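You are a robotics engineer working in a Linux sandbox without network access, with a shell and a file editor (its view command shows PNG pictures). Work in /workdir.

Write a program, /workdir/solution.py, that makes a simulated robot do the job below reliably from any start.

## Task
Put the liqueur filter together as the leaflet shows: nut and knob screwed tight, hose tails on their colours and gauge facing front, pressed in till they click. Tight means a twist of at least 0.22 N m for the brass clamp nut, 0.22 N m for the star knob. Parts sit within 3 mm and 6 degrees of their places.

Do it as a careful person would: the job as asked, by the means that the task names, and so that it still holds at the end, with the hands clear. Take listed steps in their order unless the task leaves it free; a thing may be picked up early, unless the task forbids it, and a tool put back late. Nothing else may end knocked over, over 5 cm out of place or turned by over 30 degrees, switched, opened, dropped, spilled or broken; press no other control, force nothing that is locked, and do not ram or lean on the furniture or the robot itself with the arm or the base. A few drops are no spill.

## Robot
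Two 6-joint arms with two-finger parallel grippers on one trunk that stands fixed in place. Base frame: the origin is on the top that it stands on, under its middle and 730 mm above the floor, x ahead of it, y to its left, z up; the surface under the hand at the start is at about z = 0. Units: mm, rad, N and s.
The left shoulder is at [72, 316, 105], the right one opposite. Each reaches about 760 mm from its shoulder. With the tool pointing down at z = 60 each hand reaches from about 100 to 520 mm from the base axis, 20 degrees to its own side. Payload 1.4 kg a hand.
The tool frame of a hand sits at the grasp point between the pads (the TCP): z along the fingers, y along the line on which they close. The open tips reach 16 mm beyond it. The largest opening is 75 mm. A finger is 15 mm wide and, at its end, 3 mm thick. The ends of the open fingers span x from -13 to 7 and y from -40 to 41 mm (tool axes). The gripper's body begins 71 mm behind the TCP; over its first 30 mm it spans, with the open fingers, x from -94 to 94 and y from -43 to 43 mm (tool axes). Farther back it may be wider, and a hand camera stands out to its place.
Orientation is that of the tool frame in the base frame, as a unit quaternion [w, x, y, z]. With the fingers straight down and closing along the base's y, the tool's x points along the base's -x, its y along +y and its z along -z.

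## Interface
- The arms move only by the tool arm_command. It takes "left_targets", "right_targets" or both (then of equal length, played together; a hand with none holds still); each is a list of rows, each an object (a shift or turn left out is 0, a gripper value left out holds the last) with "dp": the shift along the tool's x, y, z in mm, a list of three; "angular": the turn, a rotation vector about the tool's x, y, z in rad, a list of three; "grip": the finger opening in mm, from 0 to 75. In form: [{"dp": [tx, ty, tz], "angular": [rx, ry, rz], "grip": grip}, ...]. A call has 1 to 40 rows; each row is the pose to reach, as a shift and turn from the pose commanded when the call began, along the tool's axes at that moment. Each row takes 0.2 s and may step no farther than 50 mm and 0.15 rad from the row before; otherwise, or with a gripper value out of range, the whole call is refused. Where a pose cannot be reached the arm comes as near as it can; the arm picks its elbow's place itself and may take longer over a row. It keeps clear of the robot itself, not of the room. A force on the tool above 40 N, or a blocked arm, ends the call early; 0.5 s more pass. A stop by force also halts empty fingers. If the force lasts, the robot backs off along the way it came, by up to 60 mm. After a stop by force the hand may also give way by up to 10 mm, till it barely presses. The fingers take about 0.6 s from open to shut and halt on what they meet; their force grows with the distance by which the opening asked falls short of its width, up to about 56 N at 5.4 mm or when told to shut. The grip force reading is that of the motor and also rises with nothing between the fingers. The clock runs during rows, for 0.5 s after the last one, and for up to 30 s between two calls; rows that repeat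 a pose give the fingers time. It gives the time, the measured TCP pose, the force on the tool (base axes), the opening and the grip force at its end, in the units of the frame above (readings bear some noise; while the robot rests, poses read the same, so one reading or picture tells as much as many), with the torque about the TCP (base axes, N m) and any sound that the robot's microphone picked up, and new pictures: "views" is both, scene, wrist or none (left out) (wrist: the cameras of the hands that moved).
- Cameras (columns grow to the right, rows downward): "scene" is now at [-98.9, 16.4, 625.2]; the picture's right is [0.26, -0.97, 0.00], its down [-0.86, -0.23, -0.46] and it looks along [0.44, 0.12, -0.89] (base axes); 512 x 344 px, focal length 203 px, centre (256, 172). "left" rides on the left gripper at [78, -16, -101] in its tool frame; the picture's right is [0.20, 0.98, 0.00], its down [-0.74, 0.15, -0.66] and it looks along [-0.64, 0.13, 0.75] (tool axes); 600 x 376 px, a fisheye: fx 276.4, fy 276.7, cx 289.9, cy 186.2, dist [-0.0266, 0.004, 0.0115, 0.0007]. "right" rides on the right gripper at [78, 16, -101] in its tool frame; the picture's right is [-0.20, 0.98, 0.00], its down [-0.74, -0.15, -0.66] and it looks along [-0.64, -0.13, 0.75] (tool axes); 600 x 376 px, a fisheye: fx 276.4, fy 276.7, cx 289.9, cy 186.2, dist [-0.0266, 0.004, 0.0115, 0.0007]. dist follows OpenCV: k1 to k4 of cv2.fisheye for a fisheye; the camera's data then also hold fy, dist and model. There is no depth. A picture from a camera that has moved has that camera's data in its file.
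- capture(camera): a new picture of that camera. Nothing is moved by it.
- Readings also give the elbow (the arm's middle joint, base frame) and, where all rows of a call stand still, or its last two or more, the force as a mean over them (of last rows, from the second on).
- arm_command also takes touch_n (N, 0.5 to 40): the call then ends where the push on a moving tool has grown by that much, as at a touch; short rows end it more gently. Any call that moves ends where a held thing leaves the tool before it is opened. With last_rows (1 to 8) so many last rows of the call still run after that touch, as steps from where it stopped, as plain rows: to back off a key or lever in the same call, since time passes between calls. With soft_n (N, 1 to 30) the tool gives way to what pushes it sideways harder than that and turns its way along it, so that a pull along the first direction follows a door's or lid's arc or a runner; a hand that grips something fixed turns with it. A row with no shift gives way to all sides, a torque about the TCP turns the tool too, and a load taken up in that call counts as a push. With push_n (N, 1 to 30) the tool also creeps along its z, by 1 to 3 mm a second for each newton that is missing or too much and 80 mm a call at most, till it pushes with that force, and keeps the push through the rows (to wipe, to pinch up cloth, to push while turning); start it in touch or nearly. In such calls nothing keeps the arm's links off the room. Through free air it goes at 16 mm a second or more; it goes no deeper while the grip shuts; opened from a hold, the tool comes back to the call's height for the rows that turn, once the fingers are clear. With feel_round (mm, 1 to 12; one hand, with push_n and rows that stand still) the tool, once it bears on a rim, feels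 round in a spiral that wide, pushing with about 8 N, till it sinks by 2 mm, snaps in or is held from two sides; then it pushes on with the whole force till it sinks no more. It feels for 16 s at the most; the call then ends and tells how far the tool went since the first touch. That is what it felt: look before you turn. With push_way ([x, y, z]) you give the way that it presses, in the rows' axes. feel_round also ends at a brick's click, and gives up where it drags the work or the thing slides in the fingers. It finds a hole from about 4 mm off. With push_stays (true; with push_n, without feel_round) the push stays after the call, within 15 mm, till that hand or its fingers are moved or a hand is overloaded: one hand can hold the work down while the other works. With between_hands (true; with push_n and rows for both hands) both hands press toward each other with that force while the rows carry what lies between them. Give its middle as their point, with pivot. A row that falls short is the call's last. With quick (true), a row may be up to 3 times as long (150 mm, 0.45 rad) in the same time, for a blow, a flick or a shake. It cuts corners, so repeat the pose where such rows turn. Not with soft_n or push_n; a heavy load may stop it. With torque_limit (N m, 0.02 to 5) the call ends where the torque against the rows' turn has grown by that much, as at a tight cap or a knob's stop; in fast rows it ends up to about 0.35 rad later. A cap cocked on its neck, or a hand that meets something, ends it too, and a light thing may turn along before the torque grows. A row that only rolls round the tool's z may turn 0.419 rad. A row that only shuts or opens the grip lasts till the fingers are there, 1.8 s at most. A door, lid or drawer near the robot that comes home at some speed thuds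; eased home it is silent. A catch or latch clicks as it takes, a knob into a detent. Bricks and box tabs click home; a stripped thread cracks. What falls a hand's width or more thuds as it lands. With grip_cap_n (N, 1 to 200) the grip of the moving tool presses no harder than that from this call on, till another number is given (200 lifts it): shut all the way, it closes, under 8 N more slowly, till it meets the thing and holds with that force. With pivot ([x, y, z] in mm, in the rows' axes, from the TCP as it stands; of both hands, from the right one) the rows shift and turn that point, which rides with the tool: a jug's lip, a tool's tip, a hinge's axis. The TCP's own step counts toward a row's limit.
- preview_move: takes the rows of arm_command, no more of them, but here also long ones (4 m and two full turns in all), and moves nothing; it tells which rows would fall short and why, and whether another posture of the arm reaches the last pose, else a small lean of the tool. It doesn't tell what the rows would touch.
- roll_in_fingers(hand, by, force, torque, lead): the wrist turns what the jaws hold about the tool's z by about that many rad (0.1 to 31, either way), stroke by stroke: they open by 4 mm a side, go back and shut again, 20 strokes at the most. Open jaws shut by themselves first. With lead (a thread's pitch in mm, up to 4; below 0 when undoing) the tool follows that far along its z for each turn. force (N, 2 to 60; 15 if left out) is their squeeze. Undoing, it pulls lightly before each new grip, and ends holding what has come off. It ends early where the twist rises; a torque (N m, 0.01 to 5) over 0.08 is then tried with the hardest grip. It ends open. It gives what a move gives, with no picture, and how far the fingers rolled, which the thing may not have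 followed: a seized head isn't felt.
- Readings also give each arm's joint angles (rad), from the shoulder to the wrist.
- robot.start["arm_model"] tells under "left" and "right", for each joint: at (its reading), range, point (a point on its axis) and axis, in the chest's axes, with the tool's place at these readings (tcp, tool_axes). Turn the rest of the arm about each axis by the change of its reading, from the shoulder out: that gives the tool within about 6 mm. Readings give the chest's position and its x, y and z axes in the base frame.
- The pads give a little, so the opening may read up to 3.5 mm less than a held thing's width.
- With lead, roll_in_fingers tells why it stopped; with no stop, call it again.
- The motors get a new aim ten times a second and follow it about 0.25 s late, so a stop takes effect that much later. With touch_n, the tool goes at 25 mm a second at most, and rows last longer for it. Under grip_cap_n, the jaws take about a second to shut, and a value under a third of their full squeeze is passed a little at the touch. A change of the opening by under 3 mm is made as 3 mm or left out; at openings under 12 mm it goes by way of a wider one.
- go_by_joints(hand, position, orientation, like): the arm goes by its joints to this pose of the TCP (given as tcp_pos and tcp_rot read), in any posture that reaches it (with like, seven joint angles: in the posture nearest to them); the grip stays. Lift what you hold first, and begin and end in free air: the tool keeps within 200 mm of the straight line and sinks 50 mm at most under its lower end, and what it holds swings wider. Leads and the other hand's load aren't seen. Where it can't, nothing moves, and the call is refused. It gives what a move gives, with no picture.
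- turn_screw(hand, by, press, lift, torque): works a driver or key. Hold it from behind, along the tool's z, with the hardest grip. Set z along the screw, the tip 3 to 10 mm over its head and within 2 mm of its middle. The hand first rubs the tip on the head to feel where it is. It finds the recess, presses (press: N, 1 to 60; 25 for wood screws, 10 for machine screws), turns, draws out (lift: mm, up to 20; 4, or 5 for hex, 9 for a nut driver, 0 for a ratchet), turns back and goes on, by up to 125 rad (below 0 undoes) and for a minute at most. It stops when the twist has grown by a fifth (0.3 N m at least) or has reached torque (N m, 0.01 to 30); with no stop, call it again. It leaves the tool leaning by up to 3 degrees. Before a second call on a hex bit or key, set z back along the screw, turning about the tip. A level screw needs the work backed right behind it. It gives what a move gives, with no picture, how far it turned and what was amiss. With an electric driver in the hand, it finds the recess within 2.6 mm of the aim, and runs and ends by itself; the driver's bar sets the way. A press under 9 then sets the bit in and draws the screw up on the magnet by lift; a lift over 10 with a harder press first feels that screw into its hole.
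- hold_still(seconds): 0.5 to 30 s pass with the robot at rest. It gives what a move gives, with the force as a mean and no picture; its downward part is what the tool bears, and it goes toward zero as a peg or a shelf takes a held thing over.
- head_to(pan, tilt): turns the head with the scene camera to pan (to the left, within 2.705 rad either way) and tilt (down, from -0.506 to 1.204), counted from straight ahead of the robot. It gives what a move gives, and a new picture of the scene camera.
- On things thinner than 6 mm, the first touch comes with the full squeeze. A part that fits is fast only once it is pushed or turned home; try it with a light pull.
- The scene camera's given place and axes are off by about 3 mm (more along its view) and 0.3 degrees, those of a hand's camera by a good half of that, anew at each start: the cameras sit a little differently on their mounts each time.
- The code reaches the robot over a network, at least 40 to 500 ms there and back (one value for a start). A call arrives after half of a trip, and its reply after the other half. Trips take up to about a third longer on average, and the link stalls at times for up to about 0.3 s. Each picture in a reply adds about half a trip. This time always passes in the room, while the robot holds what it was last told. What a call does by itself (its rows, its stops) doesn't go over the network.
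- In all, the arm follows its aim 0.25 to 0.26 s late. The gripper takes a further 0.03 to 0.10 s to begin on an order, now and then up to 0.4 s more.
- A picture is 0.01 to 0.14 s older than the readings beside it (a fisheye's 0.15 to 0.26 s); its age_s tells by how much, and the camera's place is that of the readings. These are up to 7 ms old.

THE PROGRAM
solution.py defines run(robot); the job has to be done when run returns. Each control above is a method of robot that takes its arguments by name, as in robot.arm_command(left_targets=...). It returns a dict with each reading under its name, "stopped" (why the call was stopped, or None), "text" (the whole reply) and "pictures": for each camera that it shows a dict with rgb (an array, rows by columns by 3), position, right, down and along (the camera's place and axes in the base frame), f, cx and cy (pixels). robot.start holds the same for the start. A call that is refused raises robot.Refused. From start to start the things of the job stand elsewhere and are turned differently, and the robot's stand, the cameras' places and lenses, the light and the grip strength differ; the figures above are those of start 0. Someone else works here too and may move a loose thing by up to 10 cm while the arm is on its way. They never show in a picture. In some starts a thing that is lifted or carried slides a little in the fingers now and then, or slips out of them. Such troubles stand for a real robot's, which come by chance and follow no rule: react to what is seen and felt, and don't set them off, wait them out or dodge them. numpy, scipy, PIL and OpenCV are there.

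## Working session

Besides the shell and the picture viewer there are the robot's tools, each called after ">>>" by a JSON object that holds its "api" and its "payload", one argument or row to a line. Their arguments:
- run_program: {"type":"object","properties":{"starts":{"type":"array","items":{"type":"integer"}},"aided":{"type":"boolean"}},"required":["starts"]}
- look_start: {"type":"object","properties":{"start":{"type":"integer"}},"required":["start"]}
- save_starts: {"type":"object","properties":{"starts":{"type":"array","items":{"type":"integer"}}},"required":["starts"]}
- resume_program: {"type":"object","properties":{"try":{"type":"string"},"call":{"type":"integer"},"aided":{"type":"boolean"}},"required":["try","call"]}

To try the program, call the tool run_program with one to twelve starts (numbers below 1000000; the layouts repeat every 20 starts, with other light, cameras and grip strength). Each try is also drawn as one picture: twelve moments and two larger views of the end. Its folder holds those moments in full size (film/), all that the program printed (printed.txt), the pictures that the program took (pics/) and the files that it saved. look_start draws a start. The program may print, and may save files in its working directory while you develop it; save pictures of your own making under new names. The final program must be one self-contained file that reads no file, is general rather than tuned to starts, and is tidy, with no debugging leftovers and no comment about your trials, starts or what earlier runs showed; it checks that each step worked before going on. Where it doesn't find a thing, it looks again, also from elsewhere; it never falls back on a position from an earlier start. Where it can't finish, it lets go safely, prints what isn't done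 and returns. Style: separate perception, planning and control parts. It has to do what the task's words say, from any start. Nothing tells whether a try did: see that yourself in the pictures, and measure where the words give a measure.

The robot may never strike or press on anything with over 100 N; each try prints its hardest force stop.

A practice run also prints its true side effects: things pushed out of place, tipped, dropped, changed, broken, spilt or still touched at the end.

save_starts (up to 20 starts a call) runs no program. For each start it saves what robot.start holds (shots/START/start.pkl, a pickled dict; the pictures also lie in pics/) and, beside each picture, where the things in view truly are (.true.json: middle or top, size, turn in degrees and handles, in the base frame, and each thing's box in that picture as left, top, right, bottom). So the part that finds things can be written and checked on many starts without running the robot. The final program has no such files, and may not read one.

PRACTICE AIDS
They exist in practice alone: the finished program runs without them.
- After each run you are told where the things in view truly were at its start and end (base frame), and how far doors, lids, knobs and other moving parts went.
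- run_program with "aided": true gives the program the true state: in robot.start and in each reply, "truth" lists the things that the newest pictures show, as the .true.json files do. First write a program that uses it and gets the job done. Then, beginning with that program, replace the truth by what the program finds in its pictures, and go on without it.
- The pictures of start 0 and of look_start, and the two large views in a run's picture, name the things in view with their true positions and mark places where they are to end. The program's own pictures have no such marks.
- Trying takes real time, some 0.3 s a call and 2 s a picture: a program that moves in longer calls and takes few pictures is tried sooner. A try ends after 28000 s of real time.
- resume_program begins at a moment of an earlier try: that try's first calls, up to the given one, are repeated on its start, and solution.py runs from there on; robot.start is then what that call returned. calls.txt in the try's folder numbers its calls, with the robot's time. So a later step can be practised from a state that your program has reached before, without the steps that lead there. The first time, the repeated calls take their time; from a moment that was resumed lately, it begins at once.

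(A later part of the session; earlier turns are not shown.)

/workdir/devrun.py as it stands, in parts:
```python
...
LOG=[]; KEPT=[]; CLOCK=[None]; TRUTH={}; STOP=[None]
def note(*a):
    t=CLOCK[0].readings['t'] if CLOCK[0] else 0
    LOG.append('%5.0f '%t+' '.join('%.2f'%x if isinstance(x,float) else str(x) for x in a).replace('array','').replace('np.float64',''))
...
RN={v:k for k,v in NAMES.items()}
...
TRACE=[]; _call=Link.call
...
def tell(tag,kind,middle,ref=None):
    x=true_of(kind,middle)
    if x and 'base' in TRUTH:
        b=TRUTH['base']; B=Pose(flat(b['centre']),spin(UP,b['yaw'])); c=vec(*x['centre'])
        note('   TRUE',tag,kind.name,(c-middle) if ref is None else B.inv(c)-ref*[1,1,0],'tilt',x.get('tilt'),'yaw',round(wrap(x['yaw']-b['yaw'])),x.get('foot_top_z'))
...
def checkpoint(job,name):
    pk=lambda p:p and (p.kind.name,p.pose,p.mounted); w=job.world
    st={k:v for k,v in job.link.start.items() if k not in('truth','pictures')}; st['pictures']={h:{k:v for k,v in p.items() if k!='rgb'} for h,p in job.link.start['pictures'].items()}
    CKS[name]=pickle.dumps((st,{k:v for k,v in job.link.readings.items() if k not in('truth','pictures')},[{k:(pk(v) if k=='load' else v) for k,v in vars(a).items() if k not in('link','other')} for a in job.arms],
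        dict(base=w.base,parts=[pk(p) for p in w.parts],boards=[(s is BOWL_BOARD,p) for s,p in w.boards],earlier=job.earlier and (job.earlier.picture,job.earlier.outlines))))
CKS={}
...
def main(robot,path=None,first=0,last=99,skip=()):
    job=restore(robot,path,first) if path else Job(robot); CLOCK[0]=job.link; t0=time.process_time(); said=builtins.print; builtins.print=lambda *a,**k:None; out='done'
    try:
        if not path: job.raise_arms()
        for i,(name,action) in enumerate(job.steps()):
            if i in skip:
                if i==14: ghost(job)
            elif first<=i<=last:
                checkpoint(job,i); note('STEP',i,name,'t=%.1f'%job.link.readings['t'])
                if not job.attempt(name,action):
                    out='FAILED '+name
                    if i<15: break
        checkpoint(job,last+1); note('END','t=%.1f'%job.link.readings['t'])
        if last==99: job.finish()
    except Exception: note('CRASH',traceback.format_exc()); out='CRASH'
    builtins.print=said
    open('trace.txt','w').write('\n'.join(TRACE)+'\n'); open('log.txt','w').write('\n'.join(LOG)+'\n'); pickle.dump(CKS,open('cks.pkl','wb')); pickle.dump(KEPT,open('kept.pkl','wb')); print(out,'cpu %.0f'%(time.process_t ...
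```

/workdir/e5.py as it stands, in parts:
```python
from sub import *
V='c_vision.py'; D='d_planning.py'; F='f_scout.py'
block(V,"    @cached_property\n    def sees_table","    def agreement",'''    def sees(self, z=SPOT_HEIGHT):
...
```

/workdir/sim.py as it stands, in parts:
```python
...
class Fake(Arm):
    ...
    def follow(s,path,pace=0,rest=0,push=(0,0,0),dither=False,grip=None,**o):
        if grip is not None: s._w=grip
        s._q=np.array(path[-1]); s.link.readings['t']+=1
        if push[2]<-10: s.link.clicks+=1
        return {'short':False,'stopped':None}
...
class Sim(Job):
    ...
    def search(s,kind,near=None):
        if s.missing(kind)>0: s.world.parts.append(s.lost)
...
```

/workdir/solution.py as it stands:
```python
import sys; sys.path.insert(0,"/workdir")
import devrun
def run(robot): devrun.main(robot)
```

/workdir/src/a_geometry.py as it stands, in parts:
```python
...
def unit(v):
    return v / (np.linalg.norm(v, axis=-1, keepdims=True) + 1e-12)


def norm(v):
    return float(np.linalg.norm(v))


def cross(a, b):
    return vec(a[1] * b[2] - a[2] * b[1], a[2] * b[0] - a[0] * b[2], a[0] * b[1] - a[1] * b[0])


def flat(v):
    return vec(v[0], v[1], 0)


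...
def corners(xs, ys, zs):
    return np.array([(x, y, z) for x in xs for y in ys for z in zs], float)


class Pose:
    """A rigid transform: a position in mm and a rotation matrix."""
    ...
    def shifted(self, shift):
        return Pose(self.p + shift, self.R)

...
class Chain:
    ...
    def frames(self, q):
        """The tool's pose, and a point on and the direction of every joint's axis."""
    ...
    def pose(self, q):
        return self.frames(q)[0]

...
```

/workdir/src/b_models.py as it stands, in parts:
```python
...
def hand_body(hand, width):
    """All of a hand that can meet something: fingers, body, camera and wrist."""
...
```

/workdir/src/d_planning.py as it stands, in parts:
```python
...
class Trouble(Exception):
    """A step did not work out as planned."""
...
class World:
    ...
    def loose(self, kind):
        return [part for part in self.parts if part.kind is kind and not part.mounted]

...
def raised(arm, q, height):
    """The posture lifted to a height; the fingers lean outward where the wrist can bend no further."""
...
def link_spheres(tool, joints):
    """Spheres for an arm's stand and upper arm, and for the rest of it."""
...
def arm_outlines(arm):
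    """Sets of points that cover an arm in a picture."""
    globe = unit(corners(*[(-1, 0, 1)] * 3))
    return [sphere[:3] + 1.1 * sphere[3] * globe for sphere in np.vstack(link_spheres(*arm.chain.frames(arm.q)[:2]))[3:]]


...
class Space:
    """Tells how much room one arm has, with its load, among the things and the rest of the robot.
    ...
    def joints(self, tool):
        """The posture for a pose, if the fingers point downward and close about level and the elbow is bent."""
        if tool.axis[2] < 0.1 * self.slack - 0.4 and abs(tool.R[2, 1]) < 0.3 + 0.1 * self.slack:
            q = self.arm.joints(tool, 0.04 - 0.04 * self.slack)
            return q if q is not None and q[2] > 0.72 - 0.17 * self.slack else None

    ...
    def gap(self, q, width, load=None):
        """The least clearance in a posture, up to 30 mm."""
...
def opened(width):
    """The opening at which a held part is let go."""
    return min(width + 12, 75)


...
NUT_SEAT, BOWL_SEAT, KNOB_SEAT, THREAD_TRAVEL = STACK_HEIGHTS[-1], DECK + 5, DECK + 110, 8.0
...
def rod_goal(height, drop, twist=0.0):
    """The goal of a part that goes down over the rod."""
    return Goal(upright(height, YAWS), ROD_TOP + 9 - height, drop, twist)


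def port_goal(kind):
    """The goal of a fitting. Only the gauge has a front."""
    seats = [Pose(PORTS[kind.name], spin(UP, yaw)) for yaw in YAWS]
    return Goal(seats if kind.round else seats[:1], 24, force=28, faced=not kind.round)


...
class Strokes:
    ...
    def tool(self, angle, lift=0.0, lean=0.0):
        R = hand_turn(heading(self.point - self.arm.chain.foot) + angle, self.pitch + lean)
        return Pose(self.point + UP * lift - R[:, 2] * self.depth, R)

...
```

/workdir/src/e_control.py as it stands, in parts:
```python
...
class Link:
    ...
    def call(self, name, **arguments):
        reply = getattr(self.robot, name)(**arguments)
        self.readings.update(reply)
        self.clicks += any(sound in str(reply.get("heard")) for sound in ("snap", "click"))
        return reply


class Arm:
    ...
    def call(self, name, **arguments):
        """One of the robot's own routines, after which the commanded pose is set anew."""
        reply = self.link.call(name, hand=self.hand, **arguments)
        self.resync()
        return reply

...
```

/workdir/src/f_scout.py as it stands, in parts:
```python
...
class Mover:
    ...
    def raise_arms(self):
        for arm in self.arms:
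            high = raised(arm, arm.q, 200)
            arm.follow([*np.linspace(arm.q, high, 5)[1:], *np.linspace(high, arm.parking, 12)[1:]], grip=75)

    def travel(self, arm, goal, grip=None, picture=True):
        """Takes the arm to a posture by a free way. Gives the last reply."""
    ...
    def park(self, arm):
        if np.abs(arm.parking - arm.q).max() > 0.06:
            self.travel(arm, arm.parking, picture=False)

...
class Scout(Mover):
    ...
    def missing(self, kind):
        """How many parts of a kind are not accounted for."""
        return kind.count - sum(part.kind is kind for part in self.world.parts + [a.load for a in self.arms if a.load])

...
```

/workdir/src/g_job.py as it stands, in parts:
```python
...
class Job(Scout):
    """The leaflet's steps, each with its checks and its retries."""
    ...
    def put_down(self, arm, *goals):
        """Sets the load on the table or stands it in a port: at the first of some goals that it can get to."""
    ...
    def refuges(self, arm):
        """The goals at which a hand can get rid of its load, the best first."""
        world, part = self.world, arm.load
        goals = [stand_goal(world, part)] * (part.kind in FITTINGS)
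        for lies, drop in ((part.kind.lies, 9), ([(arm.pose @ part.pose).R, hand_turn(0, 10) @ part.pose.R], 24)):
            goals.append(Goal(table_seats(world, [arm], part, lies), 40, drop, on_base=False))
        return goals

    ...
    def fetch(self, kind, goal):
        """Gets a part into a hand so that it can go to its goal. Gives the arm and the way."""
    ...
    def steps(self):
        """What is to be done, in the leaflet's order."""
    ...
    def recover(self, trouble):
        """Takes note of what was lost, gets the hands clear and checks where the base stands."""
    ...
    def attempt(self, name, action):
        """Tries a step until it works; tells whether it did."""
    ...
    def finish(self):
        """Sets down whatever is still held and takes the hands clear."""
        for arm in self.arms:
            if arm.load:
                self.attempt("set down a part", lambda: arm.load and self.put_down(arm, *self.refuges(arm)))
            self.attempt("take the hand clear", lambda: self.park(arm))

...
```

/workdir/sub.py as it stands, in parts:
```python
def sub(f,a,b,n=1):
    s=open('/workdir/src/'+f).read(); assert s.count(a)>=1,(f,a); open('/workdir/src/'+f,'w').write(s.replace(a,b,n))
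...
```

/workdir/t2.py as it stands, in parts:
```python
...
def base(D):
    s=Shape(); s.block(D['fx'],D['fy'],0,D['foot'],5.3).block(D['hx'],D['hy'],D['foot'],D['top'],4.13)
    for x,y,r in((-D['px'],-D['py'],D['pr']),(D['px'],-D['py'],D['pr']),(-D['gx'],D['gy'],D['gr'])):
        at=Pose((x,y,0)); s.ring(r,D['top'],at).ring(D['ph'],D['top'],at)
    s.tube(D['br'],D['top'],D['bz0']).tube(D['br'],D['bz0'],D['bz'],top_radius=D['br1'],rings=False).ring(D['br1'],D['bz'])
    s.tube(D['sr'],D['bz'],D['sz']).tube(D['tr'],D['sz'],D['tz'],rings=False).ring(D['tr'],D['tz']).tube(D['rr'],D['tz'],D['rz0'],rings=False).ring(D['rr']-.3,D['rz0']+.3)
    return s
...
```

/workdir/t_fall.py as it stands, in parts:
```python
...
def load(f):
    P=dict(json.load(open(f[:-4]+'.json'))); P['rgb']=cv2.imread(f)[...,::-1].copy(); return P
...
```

```bash
cd /workdir && python3 - <<'E'
from sub import *
sub('d_planning.py','''    globe = unit(corners(*[(-1, 0, 1)] * 3))
    return [sphere[:3] + 1.1 * sphere[3] * globe for sphere in np.vstack(link_spheres(*arm.chain.frames(arm.q)[:2]))[3:]]''','''    globe, (tool, joints, _) = unit(corners(*[(-1, 0, 1)] * 3)), arm.chain.frames(arm.q)
    links = [sphere[:3] + 1.1 * sphere[3] * globe for sphere in np.vstack(link_spheres(tool, joints))[3:]]
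    return links + [tool(1.15 * hand_body(arm.hand, 75).hull)]''')
E
cat >> devrun.py <<'E'
def drops(robot,names,seed=0):
    job=Job(robot); CLOCK[0]=job.link; said=builtins.print; builtins.print=lambda *a,**k:None; res=[]
    rng=np.random.default_rng(int(abs(robot.start['left_tcp_pos'][0])*100)+seed); w=job.world
    try:
        job.raise_arms(); job.TRIES=4
        for i,(name,action) in enumerate(job.steps()[:2]): note('STEP',i,name); job.attempt(name,action)
        for i,n in enumerate(names.split()):
            kind=globals()[n]; goal={BOWL:rod_goal(BOWL_SEAT,4),KNOB:rod_goal(KNOB_SEAT,THREAD_TRAVEL,70),NUT:rod_goal(NUT_SEAT+10,6),SEAL:rod_goal(DECK,32)}.get(kind) or (port_goal(kind) if kind in FITTINGS else rod_goal(SLEEVE_TOP-7,0))
            got=[]; checkpoint(job,2+i); note('STEP',2+i,n,'t=%.1f'%job.link.readings['t'])
            if not job.attempt('fetch '+n,lambda:got.append(job.fetch(kind,goal))): res.append(n+':nofetch'); continue
            arm,way=got[0]; u=rng.uniform(.3,.85); top=(w.base@way.seat).shifted(UP*goal.entry)@arm.load.pose.inv; start=arm.pose.p
            job.park(arm.other); mid=Pose(flat(start+(top.p-start)*u)+UP*(start[2]+(max(top.p[2],170)-start[2])*min(1,u+.3)),top.R)
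            q=arm.joints(mid,0)
            if q is None or Space(w,arm).gap(q,arm.width,arm.load)<10: q=raised(arm,arm.joints(top,-.02),top.p[2]+12)
            try: job.travel(arm,q,picture=False)
            except Trouble as e: note('travel',e)
            if arm.load:
                q2=arm.q+[0,0,0,rng.uniform(-.45,.1),rng.uniform(-.2,.2),0]; arm.follow([np.clip(q2,arm.chain.low+.1,arm.chain.high-.1)],25)
                q3=arm.q+[.07*np.sign(cross(arm.pose.p-arm.chain.foot,top.p-arm.pose.p)[2]),0,0,0,0,0]; arm.follow([q3],20,grip=opened(arm.held_width))
            job.link.call('hold_still',seconds=1.5); job.recover(Trouble('dropped'))
            for x in TRUTH['last']:
                if x['name']==RN[kind] and all(norm(p.middle-vec(*x['centre']))>12 for p in w.parts): note('   TRUE fell',n,x['centre'],'tilt',x.get('tilt'))
            others=w.loose(kind); held=[]
            def again():
                if kind in job.last_seen or job.missing(kind)>0: job.search(kind,job.last_seen.pop(kind,None))
                mine=[p for p in w.loose(kind) if p not in others]
                if not mine and not any(a.load for a in job.arms): raise Trouble('not found')
                was=w.loose; w.loose=lambda k:[p for p in was(k) if p not in others]
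                try: held.append(job.fetch(kind,goal))
                finally: del w.loose
            ok=job.attempt('again '+n,again); res.append(n+(':ok' if ok else ':FAIL'))
            if ok:
                arm=held[0][0]; tell('held',kind,arm.pose(arm.load.middle)); job.attempt('down '+n,lambda:arm.load and job.put_down(arm,*job.refuges(arm)))
            else:
                job.finish()
        job.finish(); note('END','t=%.1f'%job.link.readings['t'])
    except Exception: note('CRASH',traceback.format_exc())
    builtins.print=said
    open('trace.txt','w').write('\n'.join(TRACE)+'\n'); open('log.txt','w').write('\n'.join(LOG)+'\n'); pickle.dump(CKS,open('cks.pkl','wb')); pickle.dump(KEPT,open('kept.pkl','wb')); print(' '.join(res))
E
printf 'import sys; sys.path.insert(0,"/workdir")\nimport devrun\ndef run(robot): devrun.drops(robot,"DISC KNOB NUT PAD BOWL DISC KNOB")\n' > solution.py; timeout 500 python3 sim.py 044s212:2 2>&1 | tail -5 | cut -c1-200
```

```text
== 044s212 46 s
plan star knob [190.5 274.3  17.9] left 2.37 (-10, 45, 0, (0.0), (0.0), (14.0)) 60 table 
plan gauge [218.5 145.9  42.5] left 1.83 (0, 90, -15, (0.0), (0.0), (34.0)) 64 direct 
plan blue tail [ 230.5 -122.6   31.1] left 4.66 (20, 0, 0, (0.0), (0.0), (9.5)) 44 direct 
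plan yellow tail [ 229.5 -194.    29.6] right 3.73 (0, 0, 0, (0.0), (0.0), (9.5)) 44 direct 
```

>>> {"api": "run_program", "payload": {
  "starts": [220,224,227,229],
  "aided": true
}}

```text
start 220: the program ran to its end; ended at 1246 s after 334 calls; force stops 0; side effects: none; picture: runs/045_start220/film.png
truly, at the start (base frame, mm): filter base middle [303.0, 155.0, 81.0], turned -98.0 degrees; drain disc middle [362.0, 519.0, 13.0], turned 88.0 degrees; filter pad middle [287.0, 522.0, 18.0], turned 88.0 degrees; drain disc middle [358.0, 430.0, 13.0], turned 88.0 degrees; filter pad middle [284.0, 432.0, 18.0], turned 88.0 degrees; drain disc middle [355.0, 340.0, 13.0], turned 88.0 degrees; filter pad middle [280.0, 343.0, 18.0], turned 88.0 degrees; drain disc middle [56.0, 467.0, 5.0], turned -107.0 degrees; bowl seal middle [322.0, -73.0, 19.0], turned 94.0 degrees; filter bowl middle [395.0, -250.0, 60.0], turned -129.0 degrees; brass clamp nut middle [209.0, 435.0, 15.0], turned 88.0 degrees; star knob middle [205.0, 345.0, 21.0], turned 88.0 degrees; blue hose tail middle [207.0, -73.0, 33.0], turned -86.0 degrees; yellow hose tail middle [211.0, -143.0, 33.0], turned -86.0 degrees; pressure gauge middle [216.0, -212.0, 44.0], turned -86.0 degrees; disc board middle [284.0, 432.0, 11.0], turned -92.0 degrees
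truly, at the end (base frame, mm): filter base middle [303.0, 155.0, 81.0], turned -98.0 degrees; drain disc middle [430.0, 181.0, 5.0], turned 62.0 degrees; filter pad middle [287.0, 522.0, 18.0], turned 88.0 degrees; drain disc middle [358.0, 430.0, 13.0], turned 88.0 degrees; filter pad middle [140.0, 71.0, 2.0], turned -81.0 degrees; drain disc middle [355.0, 341.0, 13.0], turned 89.0 degrees; filter pad middle [278.0, 348.0, 21.0], turned 80.0 degrees; drain disc middle [56.0, 467.0, 5.0], turned -107.0 degrees; bowl seal middle [322.0, -73.0, 19.0], turned 94.0 degrees; filter bowl middle [433.0, 42.0, 39.0], turned -97.0 degrees; brass clamp nut middle [112.0, -27.0, 7.0], turned -102.0 degrees; star knob middle [367.0, 286.0, 19.0], turned 124.0 degrees; blue hose tail middle [207.0, -73.0, 33.0], turned -86.0 degrees; yellow hose tail middle [211.0, -143.0, 33.0], turned -86.0 degrees; pressure gauge middle [216.0, -212.0, 44.0], turned -86.0 degrees; disc board middle [284.0, 432.0, 11.0], turned -92.0 degrees
DISC:ok KNOB:FAIL NUT:ok PAD:ok BOWL:FAIL DISC:ok KNOB:nofetch

start 224: the program ran to its end; ended at 1628 s after 445 calls; force stops 0; side effects: none; picture: runs/045_start224/film.png
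truly, at the start (base frame, mm): filter base middle [358.0, 9.0, 81.0], turned -172.0 degrees; drain disc middle [409.0, 407.0, 13.0], turned 90.0 degrees; filter pad middle [325.0, 381.0, 18.0], turned 91.0 degrees; drain disc middle [402.0, 292.0, 13.0], turned 91.0 degrees; filter pad middle [327.0, 291.0, 18.0], turned 91.0 degrees; drain disc middle [404.0, 202.0, 13.0], turned 91.0 degrees; filter pad middle [329.0, 201.0, 18.0], turned 91.0 degrees; drain disc middle [224.0, 403.0, 13.0], turned 9.0 degrees; bowl seal middle [383.0, -218.0, 19.0], turned 90.0 degrees; filter bowl middle [370.0, -423.0, 59.0], turned 177.0 degrees; brass clamp nut middle [252.0, 289.0, 15.0], turned 91.0 degrees; star knob middle [246.0, 168.0, 21.0], turned -154.0 degrees; blue hose tail middle [284.0, -115.0, 12.0], turned -121.0 degrees; yellow hose tail middle [241.0, -289.0, 20.0], turned 0.0 degrees; pressure gauge middle [268.0, -351.0, 44.0], turned -90.0 degrees; disc board middle [327.0, 291.0, 11.0], turned -89.0 degrees
truly, at the end (base frame, mm): filter base middle [208.0, 28.0, 81.0], turned -161.0 degrees; drain disc middle [433.0, -6.0, 5.0], turned -30.0 degrees; filter pad middle [289.0, -25.0, 10.0], turned -3.0 degrees; drain disc middle [380.0, 81.0, 5.0], turned 165.0 degrees; filter pad middle [327.0, 291.0, 18.0], turned 91.0 degrees; drain disc middle [404.0, 202.0, 13.0], turned 91.0 degrees; filter pad middle [451.0, -11.0, 12.0], turned -85.0 degrees; drain disc middle [224.0, 403.0, 13.0], turned 9.0 degrees; bowl seal middle [383.0, -219.0, 19.0], turned 90.0 degrees; filter bowl middle [443.0, -118.0, 42.0], turned -170.0 degrees; brass clamp nut middle [298.0, 488.0, 7.0], turned 96.0 degrees; star knob middle [257.0, 197.0, 21.0], turned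 -80.0 degrees; blue hose tail middle [270.0, -134.0, 12.0], turned 60.0 degrees; yellow hose tail middle [241.0, -289.0, 20.0], turned 0.0 degrees; pressure gauge middle [268.0, -351.0, 44.0], turned -90.0 degrees; bowl board middle [353.0, -281.0, 10.0], turned -90.0 degrees
DISC:ok KNOB:ok NUT:ok PAD:ok BOWL:FAIL DISC:ok KNOB:FAIL

start 227: the program ran to its end; ended at 1386 s after 371 calls; force stops 0; side effects: none; picture: runs/045_start227/film.png
truly, at the start (base frame, mm): filter base middle [354.0, -78.0, 81.0], turned -91.0 degrees; drain disc middle [404.0, 320.0, 13.0], turned 87.0 degrees; filter pad middle [326.0, 279.0, 18.0], turned 90.0 degrees; drain disc middle [401.0, 189.0, 13.0], turned 90.0 degrees; filter pad middle [326.0, 189.0, 18.0], turned 90.0 degrees; drain disc middle [401.0, 99.0, 13.0], turned 90.0 degrees; filter pad middle [326.0, 99.0, 18.0], turned 90.0 degrees; drain disc middle [83.0, 155.0, 5.0], turned 173.0 degrees; bowl seal middle [385.0, -334.0, 19.0], turned 85.0 degrees; filter bowl middle [462.0, -463.0, 60.0], turned -1.0 degrees; brass clamp nut middle [256.0, 161.0, 15.0], turned -136.0 degrees; star knob middle [251.0, 99.0, 21.0], turned 90.0 degrees; blue hose tail middle [261.0, -241.0, 12.0], turned 127.0 degrees; yellow hose tail middle [264.0, -386.0, 33.0], turned -95.0 degrees; pressure gauge middle [204.0, -430.0, 20.0], turned -5.0 degrees; bowl board middle [349.0, -393.0, 10.0], turned -95.0 degrees
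truly, at the end (base frame, mm): filter base middle [256.0, -92.0, 81.0], turned -91.0 degrees; drain disc middle [404.0, 320.0, 13.0], turned 87.0 degrees; filter pad middle [326.0, 279.0, 18.0], turned 90.0 degrees; drain disc middle [422.0, -170.0, 5.0], turned 16.0 degrees; filter pad middle [326.0, 189.0, 18.0], turned 90.0 degrees; drain disc middle [402.0, 99.0, 13.0], turned 91.0 degrees; filter pad middle [133.0, -20.0, 2.0], turned 103.0 degrees; drain disc middle [83.0, 155.0, 5.0], turned 173.0 degrees; bowl seal middle [385.0, -334.0, 19.0], turned 85.0 degrees; filter bowl middle [508.0, -249.0, 38.0], turned 54.0 degrees; brass clamp nut middle [112.0, -100.0, 7.0], turned -64.0 degrees; star knob middle [285.0, 34.0, 22.0], turned -151.0 degrees; blue hose tail middle [261.0, -241.0, 12.0], turned 127.0 degrees; yellow hose tail middle [264.0, -386.0, 33.0], turned -95.0 degrees; pressure gauge middle [204.0, -430.0, 20.0], turned -5.0 degrees; bowl board middle [349.0, -393.0, 10.0], turned -95.0 degrees
DISC:ok KNOB:FAIL NUT:ok PAD:ok BOWL:FAIL DISC:ok KNOB:nofetch

start 229: the program ran to its end; ended at 765 s after 231 calls; force stops 0; side effects: fl bowl is still touched; picture: runs/045_start229/film.png
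truly, at the start (base frame, mm): filter base middle [351.0, -2.0, 81.0], turned -88.0 degrees; drain disc middle [412.0, 420.0, 13.0], turned -80.0 degrees; filter pad middle [313.0, 381.0, 18.0], turned 90.0 degrees; drain disc middle [406.0, 334.0, 13.0], turned 68.0 degrees; filter pad middle [313.0, 291.0, 18.0], turned 90.0 degrees; drain disc middle [389.0, 201.0, 13.0], turned 90.0 degrees; filter pad middle [314.0, 201.0, 18.0], turned 90.0 degrees; drain disc middle [112.0, 418.0, 5.0], turned -10.0 degrees; bowl seal middle [383.0, -219.0, 19.0], turned 90.0 degrees; filter bowl middle [454.0, -325.0, 60.0], turned 15.0 degrees; brass clamp nut middle [223.0, 269.0, 15.0], turned 76.0 degrees; star knob middle [239.0, 201.0, 21.0], turned 90.0 degrees; blue hose tail middle [268.0, -211.0, 33.0], turned -90.0 degrees; yellow hose tail middle [239.0, -297.0, 20.0], turned 92.0 degrees; pressure gauge middle [268.0, -351.0, 44.0], turned -90.0 degrees; bowl board middle [353.0, -281.0, 10.0], turned -90.0 degrees
truly, at the end (base frame, mm): filter base middle [153.0, -10.0, 81.0], turned -93.0 degrees; drain disc middle [412.0, 420.0, 13.0], turned -80.0 degrees; filter pad middle [313.0, 381.0, 18.0], turned 90.0 degrees; drain disc middle [406.0, 334.0, 13.0], turned 68.0 degrees; filter pad middle [331.0, 72.0, 2.0], turned 91.0 degrees; drain disc middle [385.0, -36.0, 5.0], turned -155.0 degrees; filter pad middle [315.0, 201.0, 18.0], turned 96.0 degrees; bowl seal middle [383.0, -219.0, 19.0], turned 90.0 degrees; filter bowl middle [316.0, -413.0, 173.0], turned 76.0 degrees; brass clamp nut middle [298.0, 494.0, 7.0], turned -163.0 degrees; star knob middle [270.0, 212.0, 21.0], turned -165.0 degrees; blue hose tail middle [268.0, -211.0, 33.0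], turned -90.0 degrees; yellow hose tail middle [236.0, -297.0, 20.0], turned -177.0 degrees; pressure gauge middle [268.0, -351.0, 44.0], turned -90.0 degrees; bowl board middle [353.0, -281.0, 10.0], turned -90.0 degrees; disc board middle [313.0, 291.0, 11.0], turned -90.0 degrees
DISC:ok KNOB:FAIL NUT:ok PAD:ok BOWL:ok DISC:nofetch KNOB:nofetch
```

```bash
cd /workdir && for d in runs/045_start*; do echo "== $d"; grep -E "STEP|TROUBLE|CRASH|TRUE fell|TRUE held" $d/log.txt | sed 's/TROUBLE //; s/   TRUE/T/' | uniq -c -f1 | sed 's/^ *1  */ /; s/^ *\([0-9]\)  */ x\1 /' | cut -c1-105 | tail -n +3; done
```

```text
== runs/045_start220
 103 STEP 2 DISC t=103.2
 137 T fell DISC [402.0, 342.0, 15.0] tilt 156
 163 T held drain disc [ 0.9 -0.8 -0.4] tilt 156 yaw -94 [19.0, 59.0]
 184 STEP 3 KNOB t=184.1
 217 T fell KNOB [205.0, 345.0, 21.0] tilt 0
 235 again KNOB something has moved the star knob
 x3 280 again KNOB the camera does not find the star knob
 383 STEP 4 NUT t=382.9
 415 T fell NUT [209.0, 435.0, 15.0] tilt 0
 466 T held clamp nut [-110.1  214.9  -54.1] tilt 0 yaw -174 [8.0, 22.0]
 488 STEP 5 PAD t=488.3
 530 T fell PAD [284.0, 432.0, 18.0] tilt 0
 565 T held filter pad [-35.  -27.7 -27.2] tilt 0 yaw -174 [16.0, 20.0]
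 588 STEP 6 BOWL t=588.1
 627 T fell BOWL [395.0, -250.0, 60.0] tilt 0
 650 again BOWL the camera does not find the bowl
 x3 704 again BOWL no hand can take the bowl
 880 STEP 7 DISC t=879.6
 915 T fell DISC [423.0, 162.0, 5.0] tilt 0
 945 T held drain disc [-1.1  0.9 -0.6] tilt 0 yaw 150 [24.0, 34.0]
 959 STEP 8 KNOB t=959.3
 971 fetch KNOB no hand can take the star knob
 1074 fetch KNOB something has moved the star knob
 x2 1163 fetch KNOB the camera does not find the star knob
== runs/045_start224
 152 STEP 2 DISC t=152.1
 186 T fell DISC [343.0, 145.0, 11.0] tilt 12
 227 T held drain disc [ 1.7 -3.2 -4.1] tilt 12 yaw 166 [18.0, 40.0]
 247 down DISC the camera does not find the drain disc
 252 STEP 3 KNOB t=252.0
 287 T fell KNOB [504.0, -41.0, 13.0] tilt 0
 330 again KNOB the camera does not find the star knob
 362 T held star knob [ 1.2 -2.3 -0.5] tilt 1 yaw 106 [20.0, 47.0]
 383 STEP 4 NUT t=382.6
 420 T fell NUT [270.0, 37.0, 47.0] tilt 0
 468 T held clamp nut [ 0.5 -0.1 -2.7] tilt 1 yaw 172 [62.0, 77.0]
 489 STEP 5 PAD t=488.8
 526 T fell PAD [301.0, -21.0, 10.0] tilt 18
 526 T fell PAD [461.0, -14.0, 10.0] tilt 162
 561 T held filter pad [ 0.7  1.6 -2.2] tilt 162 yaw 112 [16.0, 44.0]
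 580 STEP 6 BOWL t=580.2
 622 T fell BOWL [351.0, -12.0, 46.0] tilt 112
 642 again BOWL the camera does not find the bowl
 688 again BOWL the fingers missed the bowl
 x2 795 again BOWL the camera does not find the bowl
 824 STEP 7 DISC t=824.0
 1076 T fell DISC [296.0, 139.0, 16.0] tilt 174
 x3 1096 again DISC the camera does not find the drain disc
 1391 T held drain disc [-0.8  1.2 -0.1] tilt 174 yaw 37 [32.0, 49.0]
 1408 STEP 8 KNOB t=1407.9
 1412 fetch KNOB something has moved the star knob
 1465 T fell KNOB [257.0, 197.0, 21.0] tilt 180
 x4 1472 again KNOB no hand can take the star knob
== runs/045_start227
 190 STEP 2 DISC t=189.7
 228 T fell DISC [438.0, 32.0, 9.0] tilt 9
 260 T held drain disc [ 1.1 -2.8 -1.4] tilt 9 yaw 59 [19.0, 42.0]
 281 STEP 3 KNOB t=281.1
 320 T fell KNOB [302.0, 71.0, 21.0] tilt 0
 x3 364 again KNOB something has moved the star knob
 539 again KNOB the camera does not find the star knob
 543 STEP 4 NUT t=543.2
 579 T fell NUT [244.0, -12.0, 47.0] tilt 0
 696 T held clamp nut [ 4.1 -0.6 -2.2] tilt 1 yaw -67 [61.0, 75.0]
 714 STEP 5 PAD t=714.3
 755 T fell PAD [358.0, 63.0, 10.0] tilt 0
 850 T held filter pad [ 2.7 -1.3 -2.6] tilt 0 yaw -162 [25.0, 29.0]
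 865 STEP 6 BOWL t=864.7
 x2 871 fetch BOWL something has moved the bowl
 973 T fell BOWL [473.0, -219.0, 39.0] tilt 93
 x4 980 again BOWL no hand can take the bowl
 1090 STEP 7 DISC t=1089.5
 1095 fetch DISC something has moved the drain disc
 1147 T fell DISC [493.0, -45.0, 5.0] tilt 180
 1174 T held drain disc [ 2.9 -3.1 -0.8] tilt 180 yaw 117 [18.0, 29.0]
 1194 STEP 8 KNOB t=1194.3
 x4 1237 fetch KNOB the camera does not find the star knob
== runs/045_start229
 153 STEP 2 DISC t=153.0
 190 T fell DISC [370.0, 6.0, 5.0] tilt 0
 222 T held drain disc [ 0.8 -0.2 -1.3] tilt 0 yaw -59 [23.0, 33.0]
 236 STEP 3 KNOB t=236.2
 271 T fell KNOB [270.0, 212.0, 21.0] tilt 180
 x4 288 again KNOB no hand can take the star knob
 467 STEP 4 NUT t=467.4
 505 T fell NUT [199.0, 48.0, 57.0] tilt 90
 533 T held clamp nut [-1.7  3.  -1.1] tilt 90 yaw 166 [54.0, 103.0]
 555 down NUT something has moved the clamp nut
 558 STEP 5 PAD t=557.8
 597 T fell PAD [238.0, -4.0, 9.0] tilt 15
 633 T held filter pad [ 0.9  0.5 -2. ] tilt 15 yaw 107 [20.0, 43.0]
 650 STEP 6 BOWL t=650.3
 685 T fell BOWL [461.0, 125.0, 38.0] tilt 93
 715 T held bowl [ 0.7 -3.9 -3.6] tilt 90 yaw -101 [-11.0, 102.0]
 x4 715 down BOWL the bowl cannot be put down as it is held
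 730 STEP 7 DISC t=730.0
 x4 730 fetch DISC the bowl cannot be put down as it is held
 742 STEP 8 KNOB t=741.5
 x4 742 fetch KNOB the bowl cannot be put down as it is held
 x4 753 set down a part the bowl cannot be put down as it is held
```

```bash
cd /workdir && awk '$1>=1147 && $1<=1176' runs/045_start227/log.txt | grep -E "see|load" | cut -c1-120; awk '$1>=137 && $1<=165' runs/045_start220/log.txt | grep -E "see|load" | cut -c1-120; echo; sed -n '/STEP 3 KNOB/,/STEP 4/p' runs/045_start220/log.txt | grep -v "located\|0.00 0$\| 0.00 [0-9]" | cut -c1-150 | tail -32
```

```text
 1162 see drain disc 0.94 0.90 1.00 [-1.3  1.9  2.7 -0.1 -0.  -0. ] #129
 1166 see drain disc 0.91 0.86 1.00 [ 0.7  0.1  0.3 -0.   0.1 -0. ] #130
 1174 load 0.82 0.86 [-0.4 -0.  -0.1  0.1  0.2 -0. ] #131
  150 see drain disc 0.84 0.81 1.00 [-2.8  0.3  3.   0.  -0.7  0.1] #23
  154 see drain disc 0.81 0.77 1.00 [-0.3 -0.   0.2  0.   0.3 -0. ] #24
  163 load 0.77 0.86 [ 0.4  0.1 -0.5 -0.1  0.3  0.2] #25

  225 rate star knob [364.3 284.9  10.4] 11 0.70 2
  225 rate star knob [366.6 288.8  16.3] 57 0.69 2
  225 found star knob [(([365.1, 284.9,   9.6]), 12)]
  225 plan star knob [365.1 284.9   9.6] left 1.32 (20, 15, 0, (0.0), (0.0), (14.0)) 60 direct
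  235 see star knob 0.68 0.65 1.00 [ 1.4  4.  -1.2  7.6  9.4 11.1] #33
  235 TROUBLE again KNOB something has moved the star knob
  242 changes [([364.6, 285.8,  20. ]), ([368.4, 287.1,   8.7])] #34 #35
  247 rate star knob [372.6 289.7  12.8] 75 0.70 2
  247 rate star knob [370.6 285.6  16.1] 76 0.69 2
  247 rate star knob [367.2 288.8  16. ] 58 0.69 2
  247 rate star knob [362.9 286.3  14. ] 2 0.68 2
  247 found star knob [(([373.7, 289.3,  12.5]), 78)]
  247 plan star knob [373.7 289.3  12.5] left 9.71 (-40, 45, 0, (0.0), (0.0), (14.0)) 48.50 table
  280 TROUBLE again KNOB the camera does not find the star knob
  286 changes [([101.7, 752.6,  20. ]), ([365. , 285.9,  20. ]), ([373.7, 289.3,  12.5])] #37 #38
  291 found star knob [] #39 #40
  300 rate star knob [374.6 288.2  10.4] 62 0.49 2
  300 rate star knob [367.3 288.9  16.3] 58 0.48 2
  300 rate star knob [363.7 286.3  13.4] 5 0.48 2
  300 rate star knob [328.5 283.5  56.3] 86 0.23 2
  300 found star knob [(([376.6, 288.1,   8.5]), 64)]
  300 plan star knob [376.6 288.1   8.5] left 11.04 (-40, 45, 0, (0.0), (0.0), (19.0)) 60 table
  333 TROUBLE again KNOB the camera does not find the star knob
  340 changes [([364. , 285.8,  20. ]), ([376.6, 288.1,   8.5])] #42 #43
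  345 rate star knob [372.4 288.3  12.8] 73 0.34 2
  345 rate star knob [365.5 284.7  11.4] 12 0.34 2
  345 rate star knob [367.4 288.3  16.4] 58 0.34 2
  345 rate star knob [366.1 283.1  21. ] 91 0.47 2
  345 found star knob [(([366.3, 283.1,  20.8]), 90)]
  345 plan star knob [366.3 283.1  20.8] left 10.76 (-40, 30, 0, (0.0), (0.0), (14.0)) 48.50 table
  378 TROUBLE again KNOB the camera does not find the star knob
  383 STEP 4 NUT t=382.9
```

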